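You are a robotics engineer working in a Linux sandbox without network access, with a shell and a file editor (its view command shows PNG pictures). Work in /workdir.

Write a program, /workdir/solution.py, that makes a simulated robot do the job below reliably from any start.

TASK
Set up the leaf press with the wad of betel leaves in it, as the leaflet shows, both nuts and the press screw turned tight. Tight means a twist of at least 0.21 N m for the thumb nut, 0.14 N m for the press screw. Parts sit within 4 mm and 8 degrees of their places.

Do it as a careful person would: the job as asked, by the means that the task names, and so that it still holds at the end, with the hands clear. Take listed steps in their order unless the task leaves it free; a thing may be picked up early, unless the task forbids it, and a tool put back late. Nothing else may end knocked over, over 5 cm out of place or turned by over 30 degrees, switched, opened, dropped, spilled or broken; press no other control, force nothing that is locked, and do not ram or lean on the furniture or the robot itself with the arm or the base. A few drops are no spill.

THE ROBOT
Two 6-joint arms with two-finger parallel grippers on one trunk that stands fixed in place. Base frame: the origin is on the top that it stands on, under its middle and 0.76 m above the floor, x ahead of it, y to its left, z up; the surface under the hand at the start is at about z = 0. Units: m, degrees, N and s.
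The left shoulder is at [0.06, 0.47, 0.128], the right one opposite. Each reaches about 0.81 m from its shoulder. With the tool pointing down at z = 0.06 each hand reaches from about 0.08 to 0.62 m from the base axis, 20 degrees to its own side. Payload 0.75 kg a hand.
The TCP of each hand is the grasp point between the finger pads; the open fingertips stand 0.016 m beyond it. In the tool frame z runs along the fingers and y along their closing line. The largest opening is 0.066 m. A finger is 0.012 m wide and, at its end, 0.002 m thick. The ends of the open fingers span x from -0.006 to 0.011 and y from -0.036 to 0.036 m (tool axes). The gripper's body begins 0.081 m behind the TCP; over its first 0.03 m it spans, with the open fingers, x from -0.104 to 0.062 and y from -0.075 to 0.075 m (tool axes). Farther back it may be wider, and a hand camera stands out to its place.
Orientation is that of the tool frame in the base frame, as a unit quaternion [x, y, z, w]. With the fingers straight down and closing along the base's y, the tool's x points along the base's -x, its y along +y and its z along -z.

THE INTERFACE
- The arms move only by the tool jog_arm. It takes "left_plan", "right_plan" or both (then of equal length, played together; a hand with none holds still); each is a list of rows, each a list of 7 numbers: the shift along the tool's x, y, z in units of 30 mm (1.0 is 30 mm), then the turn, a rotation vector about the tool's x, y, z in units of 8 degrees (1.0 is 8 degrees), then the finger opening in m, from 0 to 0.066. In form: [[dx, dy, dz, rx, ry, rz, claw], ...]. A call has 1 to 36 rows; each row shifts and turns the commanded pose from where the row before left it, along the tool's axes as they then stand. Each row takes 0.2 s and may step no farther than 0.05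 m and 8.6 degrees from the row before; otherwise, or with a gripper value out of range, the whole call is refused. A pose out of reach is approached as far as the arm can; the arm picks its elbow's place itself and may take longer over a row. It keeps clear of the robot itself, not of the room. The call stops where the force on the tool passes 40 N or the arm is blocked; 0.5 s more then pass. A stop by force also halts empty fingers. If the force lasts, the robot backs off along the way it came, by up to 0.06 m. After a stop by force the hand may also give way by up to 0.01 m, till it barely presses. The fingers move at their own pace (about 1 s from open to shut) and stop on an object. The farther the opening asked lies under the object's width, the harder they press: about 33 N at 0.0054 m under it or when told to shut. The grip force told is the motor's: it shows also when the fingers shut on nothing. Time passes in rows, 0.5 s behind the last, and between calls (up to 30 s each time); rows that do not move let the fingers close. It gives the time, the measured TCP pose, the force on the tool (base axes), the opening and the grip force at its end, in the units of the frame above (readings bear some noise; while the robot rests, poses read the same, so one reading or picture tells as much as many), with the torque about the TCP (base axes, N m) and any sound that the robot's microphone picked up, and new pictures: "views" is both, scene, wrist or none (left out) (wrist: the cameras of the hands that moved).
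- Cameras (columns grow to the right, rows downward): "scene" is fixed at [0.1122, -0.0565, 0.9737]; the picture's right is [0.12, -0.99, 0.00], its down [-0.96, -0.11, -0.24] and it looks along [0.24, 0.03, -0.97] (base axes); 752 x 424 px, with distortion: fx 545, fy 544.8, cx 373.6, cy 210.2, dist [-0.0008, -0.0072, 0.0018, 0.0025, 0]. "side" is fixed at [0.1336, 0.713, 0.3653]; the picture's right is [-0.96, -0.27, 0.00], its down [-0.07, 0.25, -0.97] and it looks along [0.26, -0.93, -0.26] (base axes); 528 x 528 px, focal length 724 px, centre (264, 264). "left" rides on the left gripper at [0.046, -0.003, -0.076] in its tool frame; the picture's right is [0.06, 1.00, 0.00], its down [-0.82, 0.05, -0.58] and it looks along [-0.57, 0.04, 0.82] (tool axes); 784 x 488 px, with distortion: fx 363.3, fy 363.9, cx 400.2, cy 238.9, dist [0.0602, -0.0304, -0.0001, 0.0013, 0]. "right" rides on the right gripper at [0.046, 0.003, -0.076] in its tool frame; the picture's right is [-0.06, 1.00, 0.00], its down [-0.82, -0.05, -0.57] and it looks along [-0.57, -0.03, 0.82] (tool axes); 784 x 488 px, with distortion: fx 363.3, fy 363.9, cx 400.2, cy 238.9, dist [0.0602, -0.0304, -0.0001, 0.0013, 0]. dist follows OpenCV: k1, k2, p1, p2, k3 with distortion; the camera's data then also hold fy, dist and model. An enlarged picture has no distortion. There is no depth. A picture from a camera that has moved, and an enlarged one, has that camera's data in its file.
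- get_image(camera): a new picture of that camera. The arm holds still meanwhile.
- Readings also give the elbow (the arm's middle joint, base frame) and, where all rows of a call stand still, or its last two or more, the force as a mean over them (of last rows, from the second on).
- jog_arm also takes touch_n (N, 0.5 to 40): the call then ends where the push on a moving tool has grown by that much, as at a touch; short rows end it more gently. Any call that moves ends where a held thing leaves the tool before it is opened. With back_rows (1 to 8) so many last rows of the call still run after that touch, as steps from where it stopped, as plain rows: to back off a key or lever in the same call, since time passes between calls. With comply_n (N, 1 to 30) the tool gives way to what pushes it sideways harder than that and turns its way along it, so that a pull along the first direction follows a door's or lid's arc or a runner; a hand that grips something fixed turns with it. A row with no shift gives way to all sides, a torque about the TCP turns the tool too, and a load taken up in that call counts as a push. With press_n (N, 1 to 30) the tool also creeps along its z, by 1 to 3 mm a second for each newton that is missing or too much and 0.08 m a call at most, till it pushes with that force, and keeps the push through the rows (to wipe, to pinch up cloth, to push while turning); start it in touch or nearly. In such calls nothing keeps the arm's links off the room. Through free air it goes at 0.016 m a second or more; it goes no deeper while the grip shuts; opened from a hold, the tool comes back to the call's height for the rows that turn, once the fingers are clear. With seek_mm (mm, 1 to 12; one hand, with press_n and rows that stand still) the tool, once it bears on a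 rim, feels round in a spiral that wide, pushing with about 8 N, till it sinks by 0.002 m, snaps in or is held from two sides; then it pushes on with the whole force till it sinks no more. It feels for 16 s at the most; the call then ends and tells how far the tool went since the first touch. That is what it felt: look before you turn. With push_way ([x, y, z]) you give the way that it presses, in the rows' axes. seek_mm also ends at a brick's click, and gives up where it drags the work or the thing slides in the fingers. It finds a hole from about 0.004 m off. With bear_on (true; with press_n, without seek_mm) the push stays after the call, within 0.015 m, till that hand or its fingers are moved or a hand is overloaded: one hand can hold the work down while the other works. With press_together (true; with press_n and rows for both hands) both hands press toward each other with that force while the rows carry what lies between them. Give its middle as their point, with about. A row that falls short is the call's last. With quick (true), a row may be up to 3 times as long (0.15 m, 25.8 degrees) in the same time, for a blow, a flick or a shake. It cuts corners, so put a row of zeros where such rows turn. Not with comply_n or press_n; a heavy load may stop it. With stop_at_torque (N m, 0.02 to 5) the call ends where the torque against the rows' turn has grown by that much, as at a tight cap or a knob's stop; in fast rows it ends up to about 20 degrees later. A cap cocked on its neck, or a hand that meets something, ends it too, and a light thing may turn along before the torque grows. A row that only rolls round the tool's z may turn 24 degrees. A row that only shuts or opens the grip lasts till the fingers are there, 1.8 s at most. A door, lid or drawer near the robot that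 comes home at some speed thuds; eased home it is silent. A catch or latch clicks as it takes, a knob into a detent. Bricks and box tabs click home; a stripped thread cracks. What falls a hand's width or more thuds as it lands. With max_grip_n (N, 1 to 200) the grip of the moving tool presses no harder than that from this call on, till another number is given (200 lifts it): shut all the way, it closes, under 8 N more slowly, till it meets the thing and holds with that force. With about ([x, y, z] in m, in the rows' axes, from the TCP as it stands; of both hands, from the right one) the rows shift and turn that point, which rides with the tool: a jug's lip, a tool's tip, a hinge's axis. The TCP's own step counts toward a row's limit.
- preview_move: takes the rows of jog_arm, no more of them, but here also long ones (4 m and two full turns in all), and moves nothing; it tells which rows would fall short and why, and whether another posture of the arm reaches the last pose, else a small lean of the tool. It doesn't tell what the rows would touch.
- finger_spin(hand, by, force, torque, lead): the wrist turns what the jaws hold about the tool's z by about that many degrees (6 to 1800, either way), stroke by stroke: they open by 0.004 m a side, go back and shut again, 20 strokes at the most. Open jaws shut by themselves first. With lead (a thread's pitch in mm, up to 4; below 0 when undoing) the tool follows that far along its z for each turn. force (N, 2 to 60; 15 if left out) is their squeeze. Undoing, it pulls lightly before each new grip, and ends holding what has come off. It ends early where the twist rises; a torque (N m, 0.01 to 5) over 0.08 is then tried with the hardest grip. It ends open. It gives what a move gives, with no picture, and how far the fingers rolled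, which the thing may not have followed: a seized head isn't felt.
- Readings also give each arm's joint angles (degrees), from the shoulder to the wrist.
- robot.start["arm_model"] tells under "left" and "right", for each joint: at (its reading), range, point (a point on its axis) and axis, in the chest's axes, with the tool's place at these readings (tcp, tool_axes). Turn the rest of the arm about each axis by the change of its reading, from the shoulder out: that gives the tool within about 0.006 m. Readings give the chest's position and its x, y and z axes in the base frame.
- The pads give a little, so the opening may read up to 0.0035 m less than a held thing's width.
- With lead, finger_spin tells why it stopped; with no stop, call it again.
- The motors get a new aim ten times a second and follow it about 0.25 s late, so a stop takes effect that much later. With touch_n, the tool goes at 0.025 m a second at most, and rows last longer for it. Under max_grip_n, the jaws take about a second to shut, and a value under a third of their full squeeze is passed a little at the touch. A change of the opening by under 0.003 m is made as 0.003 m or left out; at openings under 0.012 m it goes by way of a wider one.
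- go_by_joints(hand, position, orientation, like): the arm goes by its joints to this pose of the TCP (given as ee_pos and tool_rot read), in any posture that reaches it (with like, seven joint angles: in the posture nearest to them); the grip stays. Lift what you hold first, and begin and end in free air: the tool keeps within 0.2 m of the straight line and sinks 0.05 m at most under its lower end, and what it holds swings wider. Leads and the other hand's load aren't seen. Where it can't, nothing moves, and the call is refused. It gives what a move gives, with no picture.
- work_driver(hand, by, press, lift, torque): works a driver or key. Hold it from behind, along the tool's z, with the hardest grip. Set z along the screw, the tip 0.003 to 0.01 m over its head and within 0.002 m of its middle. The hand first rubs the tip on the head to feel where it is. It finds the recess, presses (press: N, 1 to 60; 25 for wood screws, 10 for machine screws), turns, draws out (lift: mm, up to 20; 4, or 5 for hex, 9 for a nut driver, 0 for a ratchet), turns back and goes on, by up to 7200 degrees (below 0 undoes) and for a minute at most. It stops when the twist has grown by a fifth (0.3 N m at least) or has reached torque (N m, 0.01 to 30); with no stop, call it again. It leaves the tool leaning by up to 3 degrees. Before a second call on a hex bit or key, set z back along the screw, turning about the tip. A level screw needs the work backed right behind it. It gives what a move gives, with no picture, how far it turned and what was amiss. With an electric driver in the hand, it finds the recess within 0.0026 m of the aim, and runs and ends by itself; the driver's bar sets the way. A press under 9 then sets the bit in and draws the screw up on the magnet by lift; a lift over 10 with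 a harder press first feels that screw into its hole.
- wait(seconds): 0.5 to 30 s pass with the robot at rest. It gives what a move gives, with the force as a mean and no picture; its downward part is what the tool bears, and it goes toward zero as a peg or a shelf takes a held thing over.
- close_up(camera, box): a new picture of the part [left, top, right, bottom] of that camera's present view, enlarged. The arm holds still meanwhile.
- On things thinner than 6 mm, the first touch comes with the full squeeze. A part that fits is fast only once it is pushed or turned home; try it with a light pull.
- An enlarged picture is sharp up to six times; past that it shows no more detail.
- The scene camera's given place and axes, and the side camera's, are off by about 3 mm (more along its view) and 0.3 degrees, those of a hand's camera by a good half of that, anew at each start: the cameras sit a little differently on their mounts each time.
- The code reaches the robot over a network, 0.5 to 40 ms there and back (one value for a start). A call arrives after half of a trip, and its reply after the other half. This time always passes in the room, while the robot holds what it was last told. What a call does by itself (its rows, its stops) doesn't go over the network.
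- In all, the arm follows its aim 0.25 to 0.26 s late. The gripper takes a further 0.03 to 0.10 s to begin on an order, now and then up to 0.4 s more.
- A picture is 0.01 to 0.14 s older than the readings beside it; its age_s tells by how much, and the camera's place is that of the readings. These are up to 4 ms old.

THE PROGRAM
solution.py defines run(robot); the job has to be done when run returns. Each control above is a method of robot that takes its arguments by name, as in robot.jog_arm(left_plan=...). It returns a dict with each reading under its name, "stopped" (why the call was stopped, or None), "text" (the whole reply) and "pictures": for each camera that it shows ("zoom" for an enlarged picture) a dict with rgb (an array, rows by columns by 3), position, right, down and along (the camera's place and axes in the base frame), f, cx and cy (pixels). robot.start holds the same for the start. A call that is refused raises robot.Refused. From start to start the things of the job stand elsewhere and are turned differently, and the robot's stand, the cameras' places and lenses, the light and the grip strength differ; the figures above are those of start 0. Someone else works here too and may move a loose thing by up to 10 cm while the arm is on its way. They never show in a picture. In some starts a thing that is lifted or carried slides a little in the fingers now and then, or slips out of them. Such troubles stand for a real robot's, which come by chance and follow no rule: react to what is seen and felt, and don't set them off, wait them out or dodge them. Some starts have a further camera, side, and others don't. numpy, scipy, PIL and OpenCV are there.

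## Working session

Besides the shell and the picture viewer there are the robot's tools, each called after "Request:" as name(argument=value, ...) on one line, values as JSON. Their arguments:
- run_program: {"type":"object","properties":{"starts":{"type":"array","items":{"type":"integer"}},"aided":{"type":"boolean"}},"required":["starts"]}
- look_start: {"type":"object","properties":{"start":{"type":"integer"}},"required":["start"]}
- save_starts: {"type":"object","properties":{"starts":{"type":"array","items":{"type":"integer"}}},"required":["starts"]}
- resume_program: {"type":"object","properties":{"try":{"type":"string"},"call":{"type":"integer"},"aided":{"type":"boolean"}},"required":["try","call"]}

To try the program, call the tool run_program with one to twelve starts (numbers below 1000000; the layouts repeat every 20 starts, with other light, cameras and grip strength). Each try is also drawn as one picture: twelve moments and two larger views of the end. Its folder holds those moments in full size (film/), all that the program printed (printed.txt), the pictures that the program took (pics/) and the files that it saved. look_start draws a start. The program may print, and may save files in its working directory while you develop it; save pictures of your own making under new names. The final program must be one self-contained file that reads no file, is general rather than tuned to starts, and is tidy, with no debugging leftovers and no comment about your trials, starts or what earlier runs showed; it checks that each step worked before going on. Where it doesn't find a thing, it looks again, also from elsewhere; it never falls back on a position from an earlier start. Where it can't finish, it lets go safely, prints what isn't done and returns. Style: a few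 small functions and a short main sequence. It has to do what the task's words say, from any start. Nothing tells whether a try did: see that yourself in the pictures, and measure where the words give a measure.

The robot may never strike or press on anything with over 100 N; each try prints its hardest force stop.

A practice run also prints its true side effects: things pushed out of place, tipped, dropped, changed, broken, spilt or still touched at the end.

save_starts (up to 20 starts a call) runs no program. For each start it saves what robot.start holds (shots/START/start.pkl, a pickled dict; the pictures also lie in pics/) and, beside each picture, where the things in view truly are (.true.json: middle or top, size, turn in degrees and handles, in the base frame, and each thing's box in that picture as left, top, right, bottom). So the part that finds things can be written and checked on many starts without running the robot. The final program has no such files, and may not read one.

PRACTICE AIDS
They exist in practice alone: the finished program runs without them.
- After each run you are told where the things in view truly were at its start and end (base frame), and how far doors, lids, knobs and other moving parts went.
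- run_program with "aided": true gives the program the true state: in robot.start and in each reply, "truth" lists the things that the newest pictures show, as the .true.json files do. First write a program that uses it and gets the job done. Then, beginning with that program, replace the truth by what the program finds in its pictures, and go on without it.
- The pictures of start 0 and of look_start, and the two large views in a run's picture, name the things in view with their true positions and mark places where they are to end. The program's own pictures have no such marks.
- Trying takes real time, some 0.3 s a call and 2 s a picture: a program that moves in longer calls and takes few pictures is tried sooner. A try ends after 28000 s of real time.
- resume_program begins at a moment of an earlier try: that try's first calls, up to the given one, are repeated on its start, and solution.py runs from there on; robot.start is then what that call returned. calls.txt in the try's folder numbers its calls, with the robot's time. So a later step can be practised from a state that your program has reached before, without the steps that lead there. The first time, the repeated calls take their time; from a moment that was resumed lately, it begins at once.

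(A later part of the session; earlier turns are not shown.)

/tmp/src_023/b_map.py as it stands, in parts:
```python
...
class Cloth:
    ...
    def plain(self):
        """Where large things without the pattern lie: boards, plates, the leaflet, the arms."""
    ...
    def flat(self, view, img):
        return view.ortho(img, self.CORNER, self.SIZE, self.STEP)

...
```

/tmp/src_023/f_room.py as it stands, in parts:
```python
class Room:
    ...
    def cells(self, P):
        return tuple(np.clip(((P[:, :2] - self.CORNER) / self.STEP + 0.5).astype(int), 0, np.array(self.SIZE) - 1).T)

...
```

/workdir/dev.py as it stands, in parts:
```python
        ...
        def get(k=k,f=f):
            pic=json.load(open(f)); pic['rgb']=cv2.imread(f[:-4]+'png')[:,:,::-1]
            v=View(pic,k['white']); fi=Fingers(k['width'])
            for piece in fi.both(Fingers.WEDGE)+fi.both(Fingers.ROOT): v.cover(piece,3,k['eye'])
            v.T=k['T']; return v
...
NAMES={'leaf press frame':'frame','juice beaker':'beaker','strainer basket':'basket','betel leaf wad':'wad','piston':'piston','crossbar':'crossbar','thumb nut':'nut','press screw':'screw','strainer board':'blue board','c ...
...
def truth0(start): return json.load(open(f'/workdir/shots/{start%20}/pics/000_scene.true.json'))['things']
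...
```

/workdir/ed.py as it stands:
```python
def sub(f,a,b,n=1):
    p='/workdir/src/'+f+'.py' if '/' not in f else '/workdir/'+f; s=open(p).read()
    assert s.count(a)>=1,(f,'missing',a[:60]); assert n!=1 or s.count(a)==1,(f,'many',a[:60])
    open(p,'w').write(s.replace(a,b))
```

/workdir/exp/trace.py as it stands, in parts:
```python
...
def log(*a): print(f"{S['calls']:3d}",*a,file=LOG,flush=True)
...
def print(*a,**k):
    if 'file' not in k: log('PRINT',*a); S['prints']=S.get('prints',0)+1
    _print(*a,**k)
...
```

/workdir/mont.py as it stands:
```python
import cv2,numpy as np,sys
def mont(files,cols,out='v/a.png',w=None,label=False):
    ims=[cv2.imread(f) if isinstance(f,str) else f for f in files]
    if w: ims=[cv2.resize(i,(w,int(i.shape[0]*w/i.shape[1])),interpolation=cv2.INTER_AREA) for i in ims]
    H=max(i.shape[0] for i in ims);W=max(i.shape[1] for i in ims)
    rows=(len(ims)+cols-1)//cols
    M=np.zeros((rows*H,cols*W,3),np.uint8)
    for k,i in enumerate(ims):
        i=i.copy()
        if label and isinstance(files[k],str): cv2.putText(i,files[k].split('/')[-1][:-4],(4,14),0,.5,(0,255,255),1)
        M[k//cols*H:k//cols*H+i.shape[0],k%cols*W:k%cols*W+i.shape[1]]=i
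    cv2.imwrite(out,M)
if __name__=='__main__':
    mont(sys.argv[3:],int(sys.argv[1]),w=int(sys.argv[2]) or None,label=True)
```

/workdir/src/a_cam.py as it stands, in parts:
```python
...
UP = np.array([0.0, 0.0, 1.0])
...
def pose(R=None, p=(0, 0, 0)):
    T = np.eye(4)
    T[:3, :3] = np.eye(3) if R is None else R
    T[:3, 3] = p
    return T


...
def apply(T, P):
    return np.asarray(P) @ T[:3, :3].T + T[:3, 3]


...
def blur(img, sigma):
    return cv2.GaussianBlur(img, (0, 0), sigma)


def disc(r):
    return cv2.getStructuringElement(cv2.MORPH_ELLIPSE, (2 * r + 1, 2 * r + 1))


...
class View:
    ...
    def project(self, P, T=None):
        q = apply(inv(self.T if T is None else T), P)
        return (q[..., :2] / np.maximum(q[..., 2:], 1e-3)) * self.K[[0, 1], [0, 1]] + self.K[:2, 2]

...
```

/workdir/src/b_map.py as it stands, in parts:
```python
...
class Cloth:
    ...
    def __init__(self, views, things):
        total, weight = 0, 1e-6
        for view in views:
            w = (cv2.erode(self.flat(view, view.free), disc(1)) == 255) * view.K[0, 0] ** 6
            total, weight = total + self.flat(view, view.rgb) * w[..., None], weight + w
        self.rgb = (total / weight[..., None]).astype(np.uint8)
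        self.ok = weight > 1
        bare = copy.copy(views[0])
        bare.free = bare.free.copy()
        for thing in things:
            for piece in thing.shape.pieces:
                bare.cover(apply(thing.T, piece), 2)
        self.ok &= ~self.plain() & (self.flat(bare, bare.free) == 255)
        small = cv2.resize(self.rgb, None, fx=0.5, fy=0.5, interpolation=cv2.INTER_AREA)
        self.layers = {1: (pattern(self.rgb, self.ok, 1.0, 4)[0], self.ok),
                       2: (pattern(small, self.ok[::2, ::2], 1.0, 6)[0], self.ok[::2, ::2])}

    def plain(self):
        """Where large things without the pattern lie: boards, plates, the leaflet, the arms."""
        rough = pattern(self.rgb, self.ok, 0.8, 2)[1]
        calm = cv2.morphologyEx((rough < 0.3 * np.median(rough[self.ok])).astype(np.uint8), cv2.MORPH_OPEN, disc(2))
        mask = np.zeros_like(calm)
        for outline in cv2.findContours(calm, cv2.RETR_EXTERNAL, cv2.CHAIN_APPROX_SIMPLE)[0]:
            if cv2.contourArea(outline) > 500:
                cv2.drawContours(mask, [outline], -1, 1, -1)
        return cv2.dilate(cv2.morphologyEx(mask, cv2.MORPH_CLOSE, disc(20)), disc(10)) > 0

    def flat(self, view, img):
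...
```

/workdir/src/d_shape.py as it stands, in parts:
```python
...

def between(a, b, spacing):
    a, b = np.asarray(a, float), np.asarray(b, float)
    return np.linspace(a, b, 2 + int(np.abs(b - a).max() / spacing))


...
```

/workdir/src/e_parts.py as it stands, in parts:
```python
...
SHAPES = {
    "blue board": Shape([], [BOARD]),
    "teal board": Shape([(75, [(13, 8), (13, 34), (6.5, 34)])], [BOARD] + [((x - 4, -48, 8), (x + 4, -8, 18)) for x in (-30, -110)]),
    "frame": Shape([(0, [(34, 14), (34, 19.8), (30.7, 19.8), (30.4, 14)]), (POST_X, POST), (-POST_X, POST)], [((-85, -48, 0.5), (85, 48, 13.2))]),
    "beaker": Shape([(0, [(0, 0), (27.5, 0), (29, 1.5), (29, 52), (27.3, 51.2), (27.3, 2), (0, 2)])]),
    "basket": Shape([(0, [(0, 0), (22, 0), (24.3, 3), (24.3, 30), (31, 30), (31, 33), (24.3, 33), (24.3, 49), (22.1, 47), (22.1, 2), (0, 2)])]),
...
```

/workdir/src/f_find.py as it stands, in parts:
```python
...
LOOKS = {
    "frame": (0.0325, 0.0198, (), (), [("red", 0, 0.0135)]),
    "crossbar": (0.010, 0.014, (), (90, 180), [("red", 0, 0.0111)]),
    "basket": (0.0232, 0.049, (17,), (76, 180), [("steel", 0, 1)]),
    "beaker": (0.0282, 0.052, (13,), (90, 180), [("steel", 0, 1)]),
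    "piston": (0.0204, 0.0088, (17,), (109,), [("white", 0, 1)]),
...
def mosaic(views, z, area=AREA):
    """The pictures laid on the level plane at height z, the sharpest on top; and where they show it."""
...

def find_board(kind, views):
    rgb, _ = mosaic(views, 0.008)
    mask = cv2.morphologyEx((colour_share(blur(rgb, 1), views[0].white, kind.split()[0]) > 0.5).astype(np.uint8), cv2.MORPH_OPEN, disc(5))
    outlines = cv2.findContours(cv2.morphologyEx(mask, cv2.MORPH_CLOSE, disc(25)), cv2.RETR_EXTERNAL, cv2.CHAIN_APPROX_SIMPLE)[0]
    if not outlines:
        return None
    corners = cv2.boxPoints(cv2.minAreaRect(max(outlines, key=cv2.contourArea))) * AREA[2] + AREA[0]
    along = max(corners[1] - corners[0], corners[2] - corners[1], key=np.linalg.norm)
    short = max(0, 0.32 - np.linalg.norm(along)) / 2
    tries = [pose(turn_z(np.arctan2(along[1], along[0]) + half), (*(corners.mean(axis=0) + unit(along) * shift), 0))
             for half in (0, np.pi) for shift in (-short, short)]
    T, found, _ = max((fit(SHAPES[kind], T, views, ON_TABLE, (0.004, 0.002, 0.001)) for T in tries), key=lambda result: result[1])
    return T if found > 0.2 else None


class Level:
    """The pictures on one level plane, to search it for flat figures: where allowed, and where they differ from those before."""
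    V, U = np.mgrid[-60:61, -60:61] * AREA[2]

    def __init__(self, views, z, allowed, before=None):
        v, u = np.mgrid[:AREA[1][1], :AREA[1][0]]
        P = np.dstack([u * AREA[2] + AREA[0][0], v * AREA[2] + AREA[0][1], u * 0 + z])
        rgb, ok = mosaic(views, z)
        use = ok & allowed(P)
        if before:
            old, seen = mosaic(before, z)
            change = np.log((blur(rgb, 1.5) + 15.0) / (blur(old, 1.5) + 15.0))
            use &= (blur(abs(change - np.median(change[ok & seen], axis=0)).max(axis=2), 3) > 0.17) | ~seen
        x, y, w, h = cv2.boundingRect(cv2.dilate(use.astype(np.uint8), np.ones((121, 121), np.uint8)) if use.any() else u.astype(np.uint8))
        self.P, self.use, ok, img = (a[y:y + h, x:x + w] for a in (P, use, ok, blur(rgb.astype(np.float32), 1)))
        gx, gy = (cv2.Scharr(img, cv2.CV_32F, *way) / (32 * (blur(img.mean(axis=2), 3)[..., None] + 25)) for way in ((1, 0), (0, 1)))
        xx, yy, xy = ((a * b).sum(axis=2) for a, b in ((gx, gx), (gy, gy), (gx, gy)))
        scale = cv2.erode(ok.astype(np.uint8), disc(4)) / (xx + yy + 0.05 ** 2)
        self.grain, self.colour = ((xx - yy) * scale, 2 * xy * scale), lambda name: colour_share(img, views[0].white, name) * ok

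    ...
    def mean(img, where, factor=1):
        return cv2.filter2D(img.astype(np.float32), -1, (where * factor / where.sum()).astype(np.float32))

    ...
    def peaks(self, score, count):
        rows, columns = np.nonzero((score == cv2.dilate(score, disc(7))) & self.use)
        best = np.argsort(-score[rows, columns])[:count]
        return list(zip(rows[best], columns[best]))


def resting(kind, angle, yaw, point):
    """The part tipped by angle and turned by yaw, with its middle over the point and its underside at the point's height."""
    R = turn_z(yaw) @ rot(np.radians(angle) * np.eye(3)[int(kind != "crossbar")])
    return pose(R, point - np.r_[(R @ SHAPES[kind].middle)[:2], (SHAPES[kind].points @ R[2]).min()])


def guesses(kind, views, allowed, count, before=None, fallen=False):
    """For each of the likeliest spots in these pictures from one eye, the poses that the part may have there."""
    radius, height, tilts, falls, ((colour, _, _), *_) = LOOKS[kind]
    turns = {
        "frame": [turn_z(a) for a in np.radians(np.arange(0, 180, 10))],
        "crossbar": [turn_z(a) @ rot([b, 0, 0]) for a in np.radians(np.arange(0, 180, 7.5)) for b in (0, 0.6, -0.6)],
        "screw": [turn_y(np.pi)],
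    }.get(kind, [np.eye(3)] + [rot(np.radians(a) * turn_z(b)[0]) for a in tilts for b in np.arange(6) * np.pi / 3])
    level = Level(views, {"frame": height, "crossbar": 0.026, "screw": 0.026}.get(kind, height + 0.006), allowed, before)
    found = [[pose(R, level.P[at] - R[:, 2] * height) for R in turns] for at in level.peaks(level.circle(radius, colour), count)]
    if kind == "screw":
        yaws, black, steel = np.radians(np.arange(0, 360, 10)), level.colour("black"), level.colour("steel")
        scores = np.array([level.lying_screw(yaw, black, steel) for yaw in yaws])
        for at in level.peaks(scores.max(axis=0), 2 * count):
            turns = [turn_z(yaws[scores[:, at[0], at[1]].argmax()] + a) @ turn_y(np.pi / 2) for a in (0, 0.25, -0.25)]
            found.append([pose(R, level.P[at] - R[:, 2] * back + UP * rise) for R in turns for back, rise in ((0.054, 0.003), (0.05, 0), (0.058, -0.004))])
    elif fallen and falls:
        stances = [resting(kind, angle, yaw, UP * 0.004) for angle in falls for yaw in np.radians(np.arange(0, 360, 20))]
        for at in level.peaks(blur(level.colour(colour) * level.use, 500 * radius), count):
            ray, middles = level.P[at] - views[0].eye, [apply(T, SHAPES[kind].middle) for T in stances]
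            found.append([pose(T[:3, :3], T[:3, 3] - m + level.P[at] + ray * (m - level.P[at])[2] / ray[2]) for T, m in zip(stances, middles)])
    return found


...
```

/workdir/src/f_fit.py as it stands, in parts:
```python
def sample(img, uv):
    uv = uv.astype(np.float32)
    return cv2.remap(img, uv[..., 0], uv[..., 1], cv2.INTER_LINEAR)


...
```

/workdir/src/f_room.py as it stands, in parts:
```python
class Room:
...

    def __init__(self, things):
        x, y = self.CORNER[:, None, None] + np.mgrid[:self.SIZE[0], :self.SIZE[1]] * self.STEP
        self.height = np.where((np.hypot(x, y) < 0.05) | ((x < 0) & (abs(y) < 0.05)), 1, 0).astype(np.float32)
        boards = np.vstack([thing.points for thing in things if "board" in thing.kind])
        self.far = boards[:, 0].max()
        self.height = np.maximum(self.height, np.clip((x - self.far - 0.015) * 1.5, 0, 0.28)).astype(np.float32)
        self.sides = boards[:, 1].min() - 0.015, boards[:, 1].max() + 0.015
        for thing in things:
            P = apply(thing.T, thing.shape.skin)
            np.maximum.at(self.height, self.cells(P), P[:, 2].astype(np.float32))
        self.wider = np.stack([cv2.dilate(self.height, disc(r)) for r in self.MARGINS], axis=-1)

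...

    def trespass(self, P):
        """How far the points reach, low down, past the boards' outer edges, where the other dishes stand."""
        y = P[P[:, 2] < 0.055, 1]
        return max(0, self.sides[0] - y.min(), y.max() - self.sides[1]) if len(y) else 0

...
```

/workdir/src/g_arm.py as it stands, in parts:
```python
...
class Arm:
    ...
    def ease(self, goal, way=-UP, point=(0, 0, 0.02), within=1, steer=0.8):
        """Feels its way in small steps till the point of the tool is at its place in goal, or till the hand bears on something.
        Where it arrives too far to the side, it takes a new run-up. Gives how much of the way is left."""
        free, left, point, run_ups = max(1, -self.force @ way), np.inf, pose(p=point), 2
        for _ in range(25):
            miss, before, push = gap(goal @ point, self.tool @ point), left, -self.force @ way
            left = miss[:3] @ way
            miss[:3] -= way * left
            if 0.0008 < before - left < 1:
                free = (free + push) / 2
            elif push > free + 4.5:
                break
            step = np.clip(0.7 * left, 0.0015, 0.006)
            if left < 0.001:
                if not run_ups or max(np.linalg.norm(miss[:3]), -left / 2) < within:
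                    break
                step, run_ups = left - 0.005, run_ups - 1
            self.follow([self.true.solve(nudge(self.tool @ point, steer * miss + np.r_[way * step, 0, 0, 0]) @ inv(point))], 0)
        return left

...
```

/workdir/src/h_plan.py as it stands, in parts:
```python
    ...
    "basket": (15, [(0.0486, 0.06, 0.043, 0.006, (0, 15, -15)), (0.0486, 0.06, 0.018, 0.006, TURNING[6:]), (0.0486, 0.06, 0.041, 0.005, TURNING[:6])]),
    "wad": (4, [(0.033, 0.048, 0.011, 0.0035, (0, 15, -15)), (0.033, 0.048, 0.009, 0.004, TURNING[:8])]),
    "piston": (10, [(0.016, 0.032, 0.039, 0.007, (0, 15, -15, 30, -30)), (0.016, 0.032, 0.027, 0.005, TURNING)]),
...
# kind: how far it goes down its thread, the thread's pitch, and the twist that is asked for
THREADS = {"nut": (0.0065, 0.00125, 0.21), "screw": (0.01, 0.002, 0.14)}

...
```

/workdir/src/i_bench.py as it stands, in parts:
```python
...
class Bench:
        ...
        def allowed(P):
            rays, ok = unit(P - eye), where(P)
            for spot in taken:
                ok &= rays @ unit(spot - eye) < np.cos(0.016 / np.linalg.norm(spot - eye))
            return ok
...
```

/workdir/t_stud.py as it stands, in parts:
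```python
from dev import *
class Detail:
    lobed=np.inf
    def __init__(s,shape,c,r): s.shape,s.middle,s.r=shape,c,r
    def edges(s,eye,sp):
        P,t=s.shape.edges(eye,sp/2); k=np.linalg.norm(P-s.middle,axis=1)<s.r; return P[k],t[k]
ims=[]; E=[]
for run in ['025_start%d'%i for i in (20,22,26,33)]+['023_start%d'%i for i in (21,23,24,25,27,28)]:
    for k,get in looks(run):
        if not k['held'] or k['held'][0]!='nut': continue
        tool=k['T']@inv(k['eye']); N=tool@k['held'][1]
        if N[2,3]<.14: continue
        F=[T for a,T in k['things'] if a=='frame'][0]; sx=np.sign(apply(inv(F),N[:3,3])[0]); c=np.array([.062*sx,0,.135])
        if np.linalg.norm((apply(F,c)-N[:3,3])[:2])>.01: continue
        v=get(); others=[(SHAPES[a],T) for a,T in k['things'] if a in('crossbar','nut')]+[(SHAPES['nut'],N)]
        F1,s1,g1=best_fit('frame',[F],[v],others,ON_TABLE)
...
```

```bash
cd /workdir && nproc && free -g | head -2 && W=170 SKIP="travel" ./lg 025_start22 603 660 | head -70
```

```text
2
               total        used        free      shared  buff/cache   available
Mem:               3           0           3           0           0           3
603   look r look_at learnt [-0.5 -0.0 -0.3][-0.0 0.2 0.1] | nut [354, -2, 134] y-118 t0; nut [330, -123, 134] y-121 t0
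603    fit confirm frame 0.42/0.36 [-1.2 -0.1 0.0][0.0 -0.0 0.2] 
603    fit sits nut 0.60/0.93 [-0.3 -0.2 -0.4][0.7 1.5 0.2] 
603  sits nut True
603 === MOUNT screw t 973 cpu 131s
605   look r look_at learnt [-0.3 0.9 0.5][0.1 -0.0 0.1] | screw [480, -181, 29] y119 t90
607   look r look_at learnt [-0.4 0.6 -0.1][0.0 0.1 0.1] | screw [480, -181, 29] y119 t90
607    fit confirm teal board 0.45/0.33 [-1.3 -0.7 -0.0][-0.0 0.0 0.0] 
607  inspect screw 0.37 0.37 0.24 0.16 best [501.9 -163.2 28.4] t89 y-66 lost: []
607  route screw right lean 60 h47 SEAT 0.2s
609   look r approach learnt [0.3 0.3 0.3][0.2 0.0 -0.2] | screw [480, -181, 29] y119 t90
609    fit approach screw 0.45/1.00 [-1.6 -1.0 1.4][1.1 1.1 -0.4] 
616   ease left 0.1 [0.0 -0.5 -0.3][-0.0 -0.3 0.2] 29.5/1.6/0 23.8/2.3/2 17.5/0.9/1 11.9/1.0/2 5.0/1.4/-0 1.7/0.7/1 0.1/0.6/1
618   fingers clasp 0 -> 41.3 18.8 [0.3 0.2 0.4][0.1 -0.1 0.4]
619   look r check_hand learnt [-0.1 -0.1 -0.1][-0.0 0.0 -0.0] | screw [481, -170, 21] y81 t66
619    fit check_hand screw 0.20/0.92 [-1.4 0.9 7.1][15.6 11.4 -8.7] loose
619    fit check_hand screw 0.15/0.84 [0.9 -0.8 -0.0][-15.6 -0.2 8.8] 
620  route screw right lean 60 h47 SEAT 0.0s
622   look r check_hand learnt [1.6 -0.1 -0.4][0.1 -0.1 -0.3] | screw [346, -52, 182] y-20 t27
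622    fit check_hand screw 0.19/0.84 [0.9 -0.2 0.6][-0.6 1.5 1.6] loose
622    fit check_hand screw 0.18/0.84 [0.6 0.2 0.0][-0.8 0.8 1.2] 
625   ease left -0.4 [-0.0 -0.4 0.4][0.1 -0.2 -0.3] 8.7/0.5/2 2.8/1.1/2 -0.4/0.4/1
626   look r check_hand learnt [-0.3 0.1 -0.1][0.0 0.1 -0.0] | screw [342, -49, 165] y-19 t26
626    fit check_hand screw 0.20/0.88 [0.7 0.9 4.7][-18.4 9.1 15.6] loose
633   ease left 0.6 [0.2 -0.1 -0.6][0.2 0.1 -0.0] 4.4/1.2/-3 1.6/1.8/-4 0.3/1.2/-4 0.8/1.1/-3 7.0/0.6/-3 3.1/1.7/2 0.6/0.3/-1
635   ease left 7.1 [0.2 -0.1 -7.1][-1.0 -0.0 0.1] 7.2/0.3/5 7.1/0.3/10
637    ! jog_arm {'press_n': 6, 'seek_mm': 4, 'push_way': [-0.7567393055987023, -0.08218819661299945, 0.6485296629295354]} {'stopped': 'stopped in row 4 (right hand): it 
637   seek moved [4.0 -4.1 -20.2][1.3 0.1 0.3]
637   ease left -9.8 [-3.8 3.9 9.8][-2.4 0.1 -0.7] 
638   ease left 3.9 [-4.2 3.9 -3.9][-2.8 -0.1 -0.7] 3.9/5.7/6
640    ! jog_arm {} {'heard': 'thud'}
640   fingers let_go 51 -> 50.9 0.0 [0.1 -0.0 0.1][-0.0 -0.0 0.0]
643   look r look_at learnt [0.2 -0.5 -0.5][-0.1 0.0 -0.0] | screw [443, -152, 15] y3 t71
645   look r look_at learnt [0.1 -0.4 0.2][-0.1 -0.0 -0.0] | screw [443, -152, 15] y3 t71
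645  inspect screw 0.19 0.18 0.12 0.10 best [316.7 -66.8 72.0] t174 y-158 lost: ['screw']
653    search survey frame 0.17 0.12 0.10 0.09 best [319.0 -68.2 0.0] t0 y73 
653  survey sightings frame [342, -62, 72] y-102 t0; beaker [343, -62, 42] y97 t0; basket [343, -62, 63] y-19 t0; wad [343, -64, 51] y66 t0; piston [344, -63, 82] y-86 t0
653    search sightings screw 0.26 0.22 0.22 0.21 best [287.3 -145.7 27.5] t98 y-48 
655   look r look_at learnt [0.5 0.3 0.5][-0.1 -0.1 0.0] | screw [443, -152, 15] y3 t71
657   look r look_at learnt [-0.1 0.6 -0.0][0.1 0.1 0.0] | screw [443, -152, 15] y3 t71
657    fit confirm frame 0.11/0.57 [4.2 1.1 0.0][0.0 0.0 -1.8] 
657 PRINT Trying again: the frame has moved.
659   fingers back_off 61 -> 61.1 0.1 [0.5 -0.8 0.3][-0.3 -0.1 -0.0]
```

```bash
cd /workdir && for r in 025_start36 025_start37; do echo == $r; grep -h "PRINT\|left the\|MOUNT\| route\| inspect\|search sight" runs/$r/log.txt | cut -c1-150 | head -48; done
```

```text
== 025_start36
  9 === MOUNT beaker t 8 cpu 23s
 15  inspect beaker 0.41 0.41 0.31 0.18 best [234.5 85.6 7.3] t1 y-1 lost: []
 15  route beaker right lean 15 h39 SEAT 0.3s
 35  route beaker right lean 16 h36 stand [115.0 85.3 0.0] t0 y0 2.3s
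 54  inspect beaker 0.47 0.47 0.46 0.19 best [117.0 85.1 -1.1] t1 y-1 lost: []
 54  route beaker right lean 0 h38 SEAT 0.3s
 71  route beaker right lean 3 h36 SEAT 0.0s
 72    ! jog_arm {} {'stopped': 'stopped in row 1 (right hand): the held thing left the tool; the commanded pose is now the measured one'}
 72 PRINT Trying again: the beaker left the fingers.
 83    search sightings beaker 0.35 0.28 0.22 0.20 best [254.6 193.4 39.8] t99 y94 
 87  inspect beaker 0.16 0.14 0.13 0.13 best [294.5 181.5 28.3] t97 y2 lost: ['beaker']
 92  inspect beaker 0.18 0.16 0.15 0.13 best [302.9 -102.8 0.3] t21 y-3 lost: ['beaker']
 92    search sightings beaker 0.27 0.24 0.24 0.22 best [451.7 -379.6 4.3] t13 y1 
 96  inspect beaker 0.21 0.20 0.18 0.17 best [470.4 -409.9 3.5] t15 y1 lost: ['beaker']
 96    search sightings beaker 0.27 0.24 0.22 0.22 best [451.7 -379.6 4.3] t13 y1 
100  inspect beaker 0.22 0.20 0.18 0.17 best [470.4 -409.9 3.1] t15 y2 lost: ['beaker']
100    search sightings beaker 0.27 0.24 0.22 0.22 best [451.7 -379.6 4.3] t13 y1 
104  inspect beaker 0.22 0.19 0.19 0.18 best [473.6 -409.8 2.6] t17 y-0 lost: ['beaker']
106    search sightings beaker 0.36 0.25 0.21 0.20 best [146.6 -288.3 18.6] t94 y-83 
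110  inspect beaker 0.24 0.23 0.22 0.15 best [142.1 -288.7 24.9] t91 y-73 lost: ['beaker']
112    search sightings beaker 0.29 0.26 0.25 0.21 best [425.4 -210.7 2.0] t6 y-0 
116    search inspect screw 0.59 0.20 0.16 0.15 best [406.0 -193.4 67.2] t180 y163 
116  inspect beaker 0.22 0.21 0.19 0.18 best [409.0 -204.6 3.3] t11 y-0 lost: ['beaker']
118    search sightings beaker 0.25 0.22 0.20 0.18 best [635.7 -434.1 37.3] t85 y-88 -> None
120    search sightings beaker 0.25 0.23 0.22 0.21 best [338.6 24.1 3.0] t15 y-1 
124  inspect beaker 0.22 0.15 0.15 0.14 best [331.2 22.3 5.8] t7 y1 lost: ['beaker']
128    search sightings beaker 0.32 0.26 0.24 0.20 best [483.2 -82.5 18.0] t94 y1 
132  inspect beaker 0.22 0.18 0.14 0.14 best [482.0 -82.0 23.7] t92 y1 lost: ['beaker']
135    search sightings beaker 0.29 0.24 0.22 0.18 best [172.9 -122.7 12.9] t14 y1 
140  inspect beaker 0.13 0.11 0.11 0.11 best [124.8 -98.4 31.7] t80 y-79 lost: ['beaker']
143    search sightings beaker 0.29 0.27 0.26 0.25 best [453.5 -92.1 4.7] t10 y0 
148  inspect beaker 0.22 0.19 0.19 0.16 best [460.9 -58.6 30.4] t87 y-180 lost: ['beaker']
151    search sightings beaker 0.48 0.33 0.27 0.24 best [625.4 -4.1 37.8] t103 y-118 
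152  inspect beaker  lost: ['beaker']
155    search sightings beaker 0.31 0.24 0.23 0.22 best [188.2 26.0 8.5] t9 y-0 
159  inspect beaker 0.20 0.20 0.10 0.09 best [219.7 14.7 35.0] t92 y-2 lost: ['beaker']
161    search sightings beaker 0.33 0.27 0.26 0.22 best [602.0 279.3 39.1] t94 y90 
162  inspect beaker  lost: ['beaker']
165    search sightings beaker 0.29 0.22 0.21 0.19 best [613.2 114.8 53.6] t164 y99 
166  inspect beaker  lost: ['beaker']
166 PRINT Trying again: the beaker isn't to be found.
177    search sightings beaker  -> None
181  inspect beaker 0.16 0.15 0.15 0.13 best [360.2 -133.8 59.2] t175 y-20 lost: ['beaker']
181    search sightings beaker 0.25 0.24 0.24 0.20 best [447.2 173.7 6.6] t12 y0 
186  inspect beaker 0.16 0.16 0.15 0.14 best [445.4 204.0 27.5] t84 y-41 lost: ['beaker']
186    search sightings beaker 0.24 0.24 0.21 0.20 best [444.7 -396.0 1.8] t9 y-1 
191  inspect beaker 0.29 0.22 0.18 0.14 best [473.9 -405.0 -0.6] t13 y-1 lost: []
191  route beaker right lean 0 h38 SEAT 0.2s
== 025_start37
  9 === MOUNT beaker t 8 cpu 23s
 15  inspect beaker 0.43 0.43 0.43 0.18 best [194.7 121.6 7.8] t2 y-1 lost: []
 15  route beaker left lean 15 h39 SEAT 0.3s
 28  route beaker left lean 14 h38 SEAT 0.0s
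 48 === MOUNT basket t 82 cpu 32s
 52  inspect basket 0.62 0.61 0.61 0.34 best [301.6 139.7 8.5] t1 y1 lost: []
 52  route basket left lean 15 h38 SEAT 0.2s
 65  route basket left lean 16 h39 SEAT 0.0s
 94 === MOUNT wad t 134 cpu 42s
 98  inspect wad 0.42 0.42 0.42 0.32 best [369.9 122.8 7.5] t0 y-0 lost: []
 98  route wad left lean 15 h8 SEAT 0.2s
113  route wad left lean 15 h10 SEAT 0.0s
136  inspect wad 0.36 0.09 0.05 0.04 best [307.6 -49.1 41.9] t0 y68 lost: []
140 PRINT Trying again: no way to bring the wad to its place.
147  inspect wad 0.27 0.05 0.02 0.00 best [307.5 -49.4 42.4] t0 y67 lost: []
151 === MOUNT piston t 236 cpu 62s
155  inspect piston 0.60 0.60 0.60 0.20 best [446.9 142.0 8.1] t0 y-0 lost: []
155  route piston left lean 15 h31 SEAT 0.3s
168  route piston left lean 14 h31 SEAT 0.0s
195 === MOUNT crossbar t 289 cpu 69s
202  inspect crossbar 0.47 0.47 0.47 0.37 best [202.0 -286.5 10.3] t51 y-0 lost: []
202 PRINT Trying again: no way to bring the crossbar to its place.
209  inspect crossbar 0.47 0.47 0.47 0.39 best [202.0 -286.5 10.2] t51 y180 lost: []
209 PRINT Trying again: no way to bring the crossbar to its place.
216  inspect crossbar 0.47 0.47 0.47 0.39 best [202.1 -286.6 10.4] t51 y180 lost: []
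216 PRINT Trying again: no way to bring the crossbar to its place.
223  inspect crossbar 0.46 0.46 0.46 0.38 best [202.1 -286.5 10.3] t51 y180 lost: []
223 PRINT Stopped: no way to bring the crossbar to its place. Not done: crossbar, nut, nut, screw
```

```bash
cd /workdir && cat > t_tmp.py <<'E'
from dev import *
for s in range(20):
    T=truth0(s); bs=[t for t in T if 'board' in t['name'] and t['name'] in NAMES]
    far=max(t['centre'][0]+.16*abs(np.cos(np.radians(t['yaw'])))+.0525*abs(np.sin(np.radians(t['yaw']))) for t in bs)
    if s==0: print([ (t['name'],t.get('size')) for t in T])
    print(s,f'far {far:.3f}','boards y',[round(t['centre'][1],2) for t in bs],[(t['name'][:9],round(t['centre'][0],2),round(t['centre'][1],2)) for t in T if t['name'] not in NAMES and 'betel' not in t['name']])
E
./py t_tmp.py | cut -c1-260; grep -l . runs/025_start20/calls.txt; ./py - <<'E'
from dev import *
ims=[cv2.imread(f'shots/{s}/pics/000_scene.png') for s in (1,5,9,12,14,17)]
mont(ims,2,w=752)
E
```

```text
[('leaf press frame', [0.17, 0.096, 0.143]), ('juice beaker', [0.058, 0.058, 0.052]), ('strainer basket', [0.062, 0.062, 0.049]), ('betel leaf wad', [0.034, 0.033, 0.018]), ('piston', [0.041, 0.041, 0.044]), ('crossbar', [0.16, 0.03, 0.014]), ('thumb nut', [0.
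0 far 0.407 boards y [0.15, -0.24] [('steel cup', 0.38, -0.35), ('steel cup', 0.47, -0.35), ('steel cup', 0.41, -0.43)]
1 far 0.360 boards y [-0.13, 0.25] [('steel cup', 0.33, -0.25), ('steel cup', 0.42, -0.26), ('leaflet', 0.59, -0.01), ('steel cup', 0.36, -0.34)]
2 far 0.407 boards y [0.15, -0.24] [('steel cup', 0.38, -0.35), ('steel cup', 0.47, -0.35), ('steel cup', 0.41, -0.43)]
3 far 0.370 boards y [0.2, -0.19] [('steel cup', 0.33, -0.3), ('steel cup', 0.42, -0.3), ('leaflet', 0.59, -0.08)]
4 far 0.357 boards y [0.15, -0.24] [('steel cup', 0.42, -0.35), ('steel cup', 0.33, -0.35), ('steel cup', 0.36, -0.43), ('lid', 0.55, -0.48), ('honey jar', 0.55, -0.48)]
5 far 0.374 boards y [0.2, -0.18] [('steel cup', 0.33, -0.3), ('steel tha', 0.32, 0.41), ('steel cup', 0.42, -0.3)]
6 far 0.364 boards y [0.25, -0.13] [('steel cup', 0.33, -0.25), ('steel cup', 0.42, -0.26), ('leaflet', 0.6, 0.01)]
7 far 0.359 boards y [0.2, -0.19] [('steel cup', 0.33, -0.3), ('steel cup', 0.42, -0.3), ('steel cup', 0.36, -0.39), ('lid', 0.55, -0.43)]
8 far 0.360 boards y [-0.18, 0.2] [('steel cup', 0.33, -0.3), ('steel cup', 0.42, -0.3), ('leaflet', 0.59, -0.04), ('steel cup', 0.36, -0.39)]
9 far 0.361 boards y [0.1, -0.29] [('steel cup', 0.33, -0.4), ('steel cup', 0.42, -0.41), ('steel cup', 0.36, -0.48), ('lid', 0.55, -0.53)]
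10 far 0.414 boards y [0.25, -0.14] [('steel cup', 0.38, -0.25), ('steel cup', 0.47, -0.26), ('steel tha', 0.37, 0.46)]
11 far 0.407 boards y [-0.13, 0.25] [('steel cup', 0.38, -0.25), ('steel cup', 0.47, -0.26), ('steel cup', 0.41, -0.34), ('leaflet', 0.63, 0.01)]
12 far 0.407 boards y [-0.13, 0.25] [('steel cup', 0.38, -0.25), ('steel cup', 0.47, -0.26), ('leaflet', 0.63, -0.04), ('steel cup', 0.41, -0.34)]
13 far 0.357 boards y [0.15, -0.24] [('steel cup', 0.33, -0.35), ('steel cup', 0.42, -0.35), ('leaflet', 0.6, -0.08), ('steel cup', 0.36, -0.43)]
14 far 0.357 boards y [-0.19, 0.2] [('steel cup', 0.33, -0.3), ('steel cup', 0.42, -0.3), ('leaflet', 0.59, -0.05)]
15 far 0.357 boards y [-0.19, 0.2] [('steel cup', 0.33, -0.3), ('steel cup', 0.42, -0.3), ('leaflet', 0.6, -0.02), ('steel cup', 0.36, -0.39)]
16 far 0.410 boards y [0.1, -0.29] [('steel cup', 0.38, -0.4), ('steel cup', 0.47, -0.41), ('steel cup', 0.41, -0.48)]
17 far 0.375 boards y [0.14, -0.24] [('steel cup', 0.33, -0.35), ('steel cup', 0.42, -0.35), ('leaflet', 0.6, -0.1), ('steel cup', 0.36, -0.43)]
18 far 0.372 boards y [-0.14, 0.24] [('steel cup', 0.33, -0.25), ('leaflet', 0.6, -0.0), ('steel cup', 0.42, -0.26)]
19 far 0.428 boards y [0.14, -0.23] [('steel cup', 0.38, -0.35), ('steel cup', 0.47, -0.35), ('steel tha', 0.37, 0.36)]
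runs/025_start20/calls.txt
```

View /workdir/v/a.png

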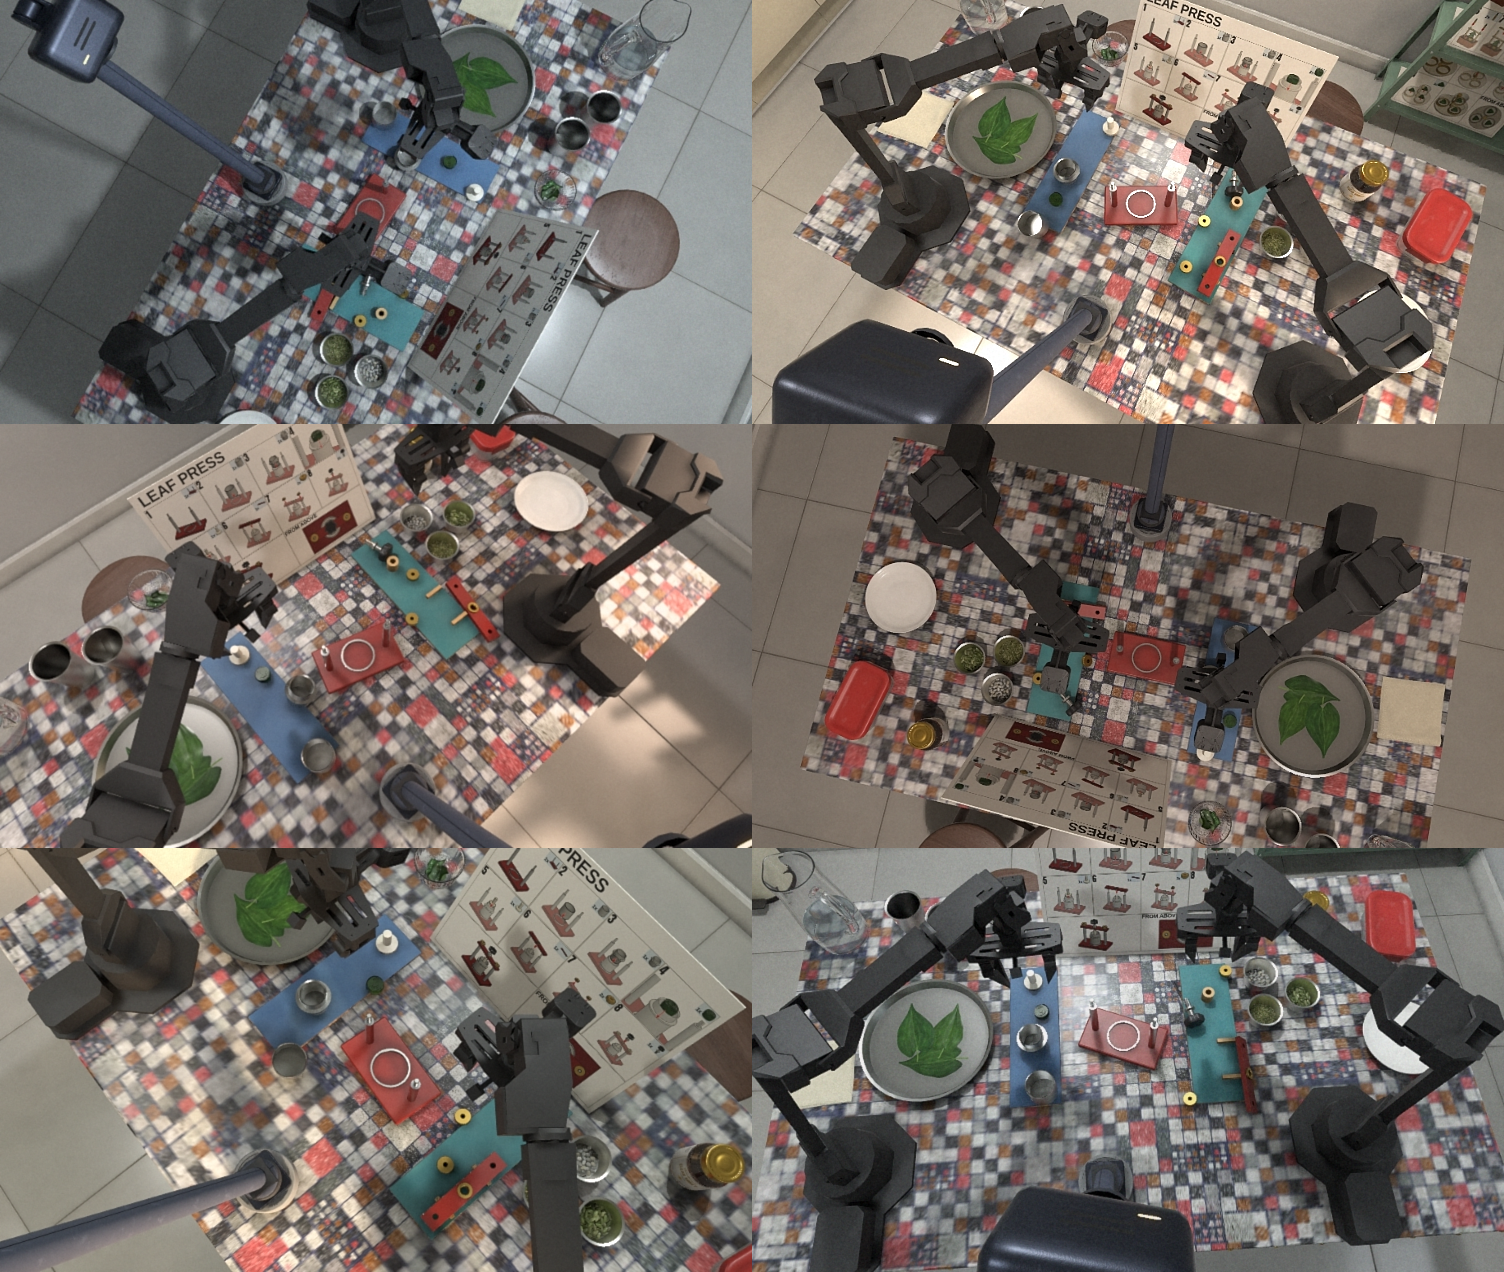

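```bash
cd /workdir && cp -r src /tmp/src_025 && ./py - <<'E'
from ed import sub
# dishes
sub('b_map','''        self.ok &= ~self.plain() & (self.flat(bare, bare.free) == 255)
''','''        plain, empty = self.plain(), self.flat(bare, bare.free) == 255
        self.dishes = np.argwhere(plain & empty)[:, ::-1] * self.STEP + self.CORNER
        self.ok &= empty & (cv2.dilate(cv2.morphologyEx(plain, cv2.MORPH_CLOSE, disc(20)), disc(10)) == 0)
''')
sub('b_map','''        return cv2.dilate(cv2.morphologyEx(mask, cv2.MORPH_CLOSE, disc(20)), disc(10)) > 0
''','''        return mask
''')
sub('f_room','''    def __init__(self, things):''','''    def __init__(self, things, dishes):''')
sub('f_room','''        for thing in things:
            P = apply''','''        np.maximum.at(self.height, self.cells(dishes[(dishes[:, 1] < self.sides[0]) | (dishes[:, 1] > self.sides[1])]), 0.03)
        for thing in things:
            P = apply''')
sub('f_room','''    def trespass(self, P):''','''    def bears(self, P):
        """Whether a thing with these points rests on something, neither in the air nor inside something else."""
        sunk = self.height[self.cells(P)] - P[:, 2]
        return sunk.max() > -0.012 and (sunk > 0.01).mean() < 0.25

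    def between_boards(self, P):
        return (P[..., 1] > self.sides[0] - 0.02) & (P[..., 1] < self.sides[1] + 0.02) & (P[..., 0] < self.far + 0.02)

    def trespass(self, P):''')
# find
sub('f_find','''    """The pictures on one level plane, to search it for flat figures: where allowed, and where they differ from those before."""''','''    """The pictures on one level plane, to search it for flat figures where that is allowed."""''')
sub('f_find','def __init__(self, views, z, allowed, before=None):','def __init__(self, views, z, allowed):')
sub('f_find','''        if before:
            old, seen = mosaic(before, z)
            change = np.log((blur(rgb, 1.5) + 15.0) / (blur(old, 1.5) + 15.0))
            use &= (blur(abs(change - np.median(change[ok & seen], axis=0)).max(axis=2), 3) > 0.17) | ~seen
''','')
sub('f_find','''def find_board(kind, views):''','''def changes(view, before):
    """Tells of points whether the two pictures of the fixed camera differ there."""
    change = np.log((blur(view.rgb, 1) + 15.0) / (blur(before.rgb, 1) + 15.0))
    mask = (blur(abs(change - np.median(change, axis=(0, 1))).max(axis=2), 1.5) > 0.17).astype(np.uint8)
    mask = cv2.morphologyEx(mask, cv2.MORPH_CLOSE, disc(3))
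    return lambda P: sample(mask, view.project(P)) > 0


def find_board(kind, views):''')
sub('f_find','''def guesses(kind, views, allowed, count, before=None, fallen=False):''','''def fallen_poses(kind, eye, point):
    """The poses that the part may have fallen into, with its middle in line with the point as the eye sees it."""
    poses = [resting(kind, angle, yaw, UP * 0.004) for angle in LOOKS[kind][3] for yaw in np.radians(np.arange(0, 360, 20))]
    ray, middles = point - eye, [apply(T, SHAPES[kind].middle) for T in poses]
    return [pose(T[:3, :3], T[:3, 3] - m + point + ray * (m - point)[2] / ray[2]) for T, m in zip(poses, middles)]


def guesses(kind, views, allowed, count, fallen=False):''')
sub('f_find','.get(kind, height + 0.006), allowed, before)','.get(kind, height + 0.006), allowed)')
sub('f_find','''        stances = [resting(kind, angle, yaw, UP * 0.004) for angle in falls for yaw in np.radians(np.arange(0, 360, 20))]
        for at in level.peaks(blur(level.colour(colour) * level.use, 500 * radius), count):
            ray, middles = level.P[at] - views[0].eye, [apply(T, SHAPES[kind].middle) for T in stances]
            found.append([pose(T[:3, :3], T[:3, 3] - m + level.P[at] + ray * (m - level.P[at])[2] / ray[2]) for T, m in zip(stances, middles)])
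''','''        blobs = blur((level.colour(colour) + (colour == "steel")) * level.use, 500 * radius)
        found += [fallen_poses(kind, views[0].eye, level.P[at]) for at in level.peaks(blobs, 2 * count)]
''')
# detail
sub('d_shape','''def between(a, b, spacing):''','''class Detail:
    """The edges of a shape close around one point of it."""
    lobed = np.inf

    def __init__(self, shape, middle):
        self.shape, self.middle = shape, middle

    def edges(self, eye, spacing):
        points, tangents = self.shape.edges(eye, spacing / 2)
        close = np.linalg.norm(points - self.middle, axis=1) < 0.016
        return points[close], tangents[close]


def between(a, b, spacing):''')
# ease
sub('g_arm','''        free, left, point, run_ups = max(1, -self.force @ way), np.inf, pose(p=point), 2''','''        free, left, point, run_ups = max(2, -self.force @ way), np.inf, pose(p=point), 2''')
sub('g_arm','''            if 0.0008 < before - left < 1:
                free = (free + push) / 2
            elif push > free + 4.5:
                break
''','''            moving = before - left > 0.0008
            if push > free + (5 if moving else 3.2):
                break
            free += 0.25 * moving * (push - free)
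''')
# plan
sub('h_plan','"wad": (4, ','"wad": (1.2, ')
sub('h_plan','"screw": (0.01, 0.002, 0.14)','"screw": (0.01, 0.00175, 0.14)')
E
cat t_plan.py
```

```text
from t_why import *
for name,views,truth in scenes():
    B,parts=setup(name,views); print(name)
    for p in parts:
        if p.T is None: print('  ',p.kind,'not found'); p.T=p.seat.T; continue
        p.T=lifted(p.T,.003)
    for p in parts:
        t0=time.time(); out=[]
        try:
            for i in range(4):
                arm,g,pl=route(B.arms,B.room(p),p)
                room=B.room(p)
                out.append(f"{arm.side[0]} l{np.degrees(np.arccos(-g.T[2,2])):.0f} c{g.cost:.1f} {best_spin(arm,g,room,p)[0]:.1f}+{best_spin(arm,g,room,p,pl)[0]:.1f} "+('SEAT' if pl is p.seat else str((pl.T[:2,3]*1000).round().astype(int))+f't{np.degrees(np.arccos(pl.T[2,2])):.0f}'))
                p.T=pl.T
                if pl is p.seat: break
        except Trouble as e: out.append(str(e))
        p.T=p.seat.T; p.seated=True
        if len(out)>1 or 'no way' in out[0] or p.kind in('crossbar','screw','nut'): print('  ',p.kind,' | '.join(out),round(time.time()-t0,1))
```

```bash
cd /workdir && cat t_why.py; cat t_stat.py | head -40
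```

```text
from dev import *
class R: pass
st=pickle.load(open('shots/0/start.pkl','rb')); r=R(); r.start=st
def scenes():
    for f in sorted(glob.glob('runs/006*/data.pkl')):
        if any(a in f for a in sys.argv[1:]):
            d=load(f); yield f.split('/')[1],d['scene'],d['truth']
def setup(name,views):
    B=Bench(r); parts=steps(B); B.scene=views
    c=f'/tmp/poses_{name}.pkl'
    if os.path.exists(c):
        for t,T in zip(B.boards+[B.frame]+B.parts,pickle.load(open(c,'rb'))): t.T=T
        return B,parts
    w=grey_of(views[0].rgb)
    for v in views: v.white=w; v.slopes=v.greens=None
    for b in B.boards: b.T=find_board(b.kind,views[1:])
    B.frame.T=B.search(B.frame,views)
    on_board = lambda P: np.any([(abs(apply(inv(board.T), P)[..., :2]) < (0.19, 0.082)).all(axis=-1) for board in B.boards], axis=0)
    for p in B.parts: p.T=B.search(p,views,on_board,fallen=False)
    pickle.dump([t.T for t in B.boards+[B.frame]+B.parts],open(c,'wb'))
    return B,parts
if __name__=='__main__':
  for name,views,truth in scenes():
    B,parts=setup(name,views); print(name)
    for p in parts:
        if p.kind in('crossbar','nut','screw'):
            room=B.room(p); print(p.kind,p.T[:3,3]*1000,'tilt',np.degrees(np.arccos(p.T[2,2])).round(), 'low',p.points[:,2].min()*1000,'seat',p.seat.T[:3,3]*1000)
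            for arm in B.arms:
                print('  ',arm.side,' '.join(f"{np.degrees(np.arccos(-g.T[2,2])):.0f}:{best_spin(arm,g,room,p)[0]:.1f}/{best_spin(arm,g,room,p,p.seat)[0]:.1f}".replace('inf','-') for g in grasps(p.kind)))
        p.T=p.seat.T; p.seated=True
import re,sys,glob,numpy as np,collections
runs=[r for p in sys.argv[1:] for r in sorted(glob.glob(f'/workdir/runs/{p}*/log.txt'))]
F=[];CH=collections.defaultdict(list);INS=collections.defaultdict(list);SIT=collections.defaultdict(list);LAST=collections.defaultdict(list)
for r in runs:
    kind=None; ease=None; truth=None
    for l in open(r):
        m=re.search(r'=== MOUNT (\w+)',l)
        if m: kind=m[1]
        if ' ease ' in l:
            ease=l; st=re.findall(r'(-?[\d.]+)/([\d.]+)/(-?\d+)',l); F+=[int(c) for a,b,c in st if float(a)>9]
        m=re.search(r'fit check_hand (\w+) ([\d.]+)/([\d.]+)',l)
        if m and 'loose' not in l: CH[m[1]].append(float(m[2]))
        if 'fingers let_go' in l: LAST[kind].append(re.search(r'left (\S+) \[(\S+ \S+)',ease).groups())
        if ' look ' in l: truth=[list(map(int,t)) for t in re.findall(kind+r' \[(-?\d+), (-?\d+), (-?\d+)\]',l)]
        m=re.search(r'inspect (\w+) ([\d.]+).* best \[(\S+) (\S+) (\S+)\]',l)
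        if m and 'search' not in l and truth:
            p=np.array([float(x) for x in m.groups()[2:]]); d=min(np.linalg.norm(p-t) for t in truth)
            INS[m[1],bool(d<(42 if m[1] in('screw','beaker','basket','piston') else 20))].append(float(m[2]))
        m=re.search(r'fit sits (\w+) ([\d.]+)/',l)
        if m: SIT[m[1]].append(float(m[2]))
q=lambda v:f'n{len(v)} '+' '.join(f'{x:.2f}' for x in np.percentile(v,[0,5,50,95,100]))
print('free force',sorted(collections.Counter(F).items()))
for k,v in CH.items(): print('hand',k,q(v))
for k,v in sorted(INS.items()): print('inspect',k,q(v))
for k,v in SIT.items(): print('sits',k,q(v))
for k in('beaker','basket','piston'): print(k,' | '.join(a+': '+b for a,b in LAST[k]))
```

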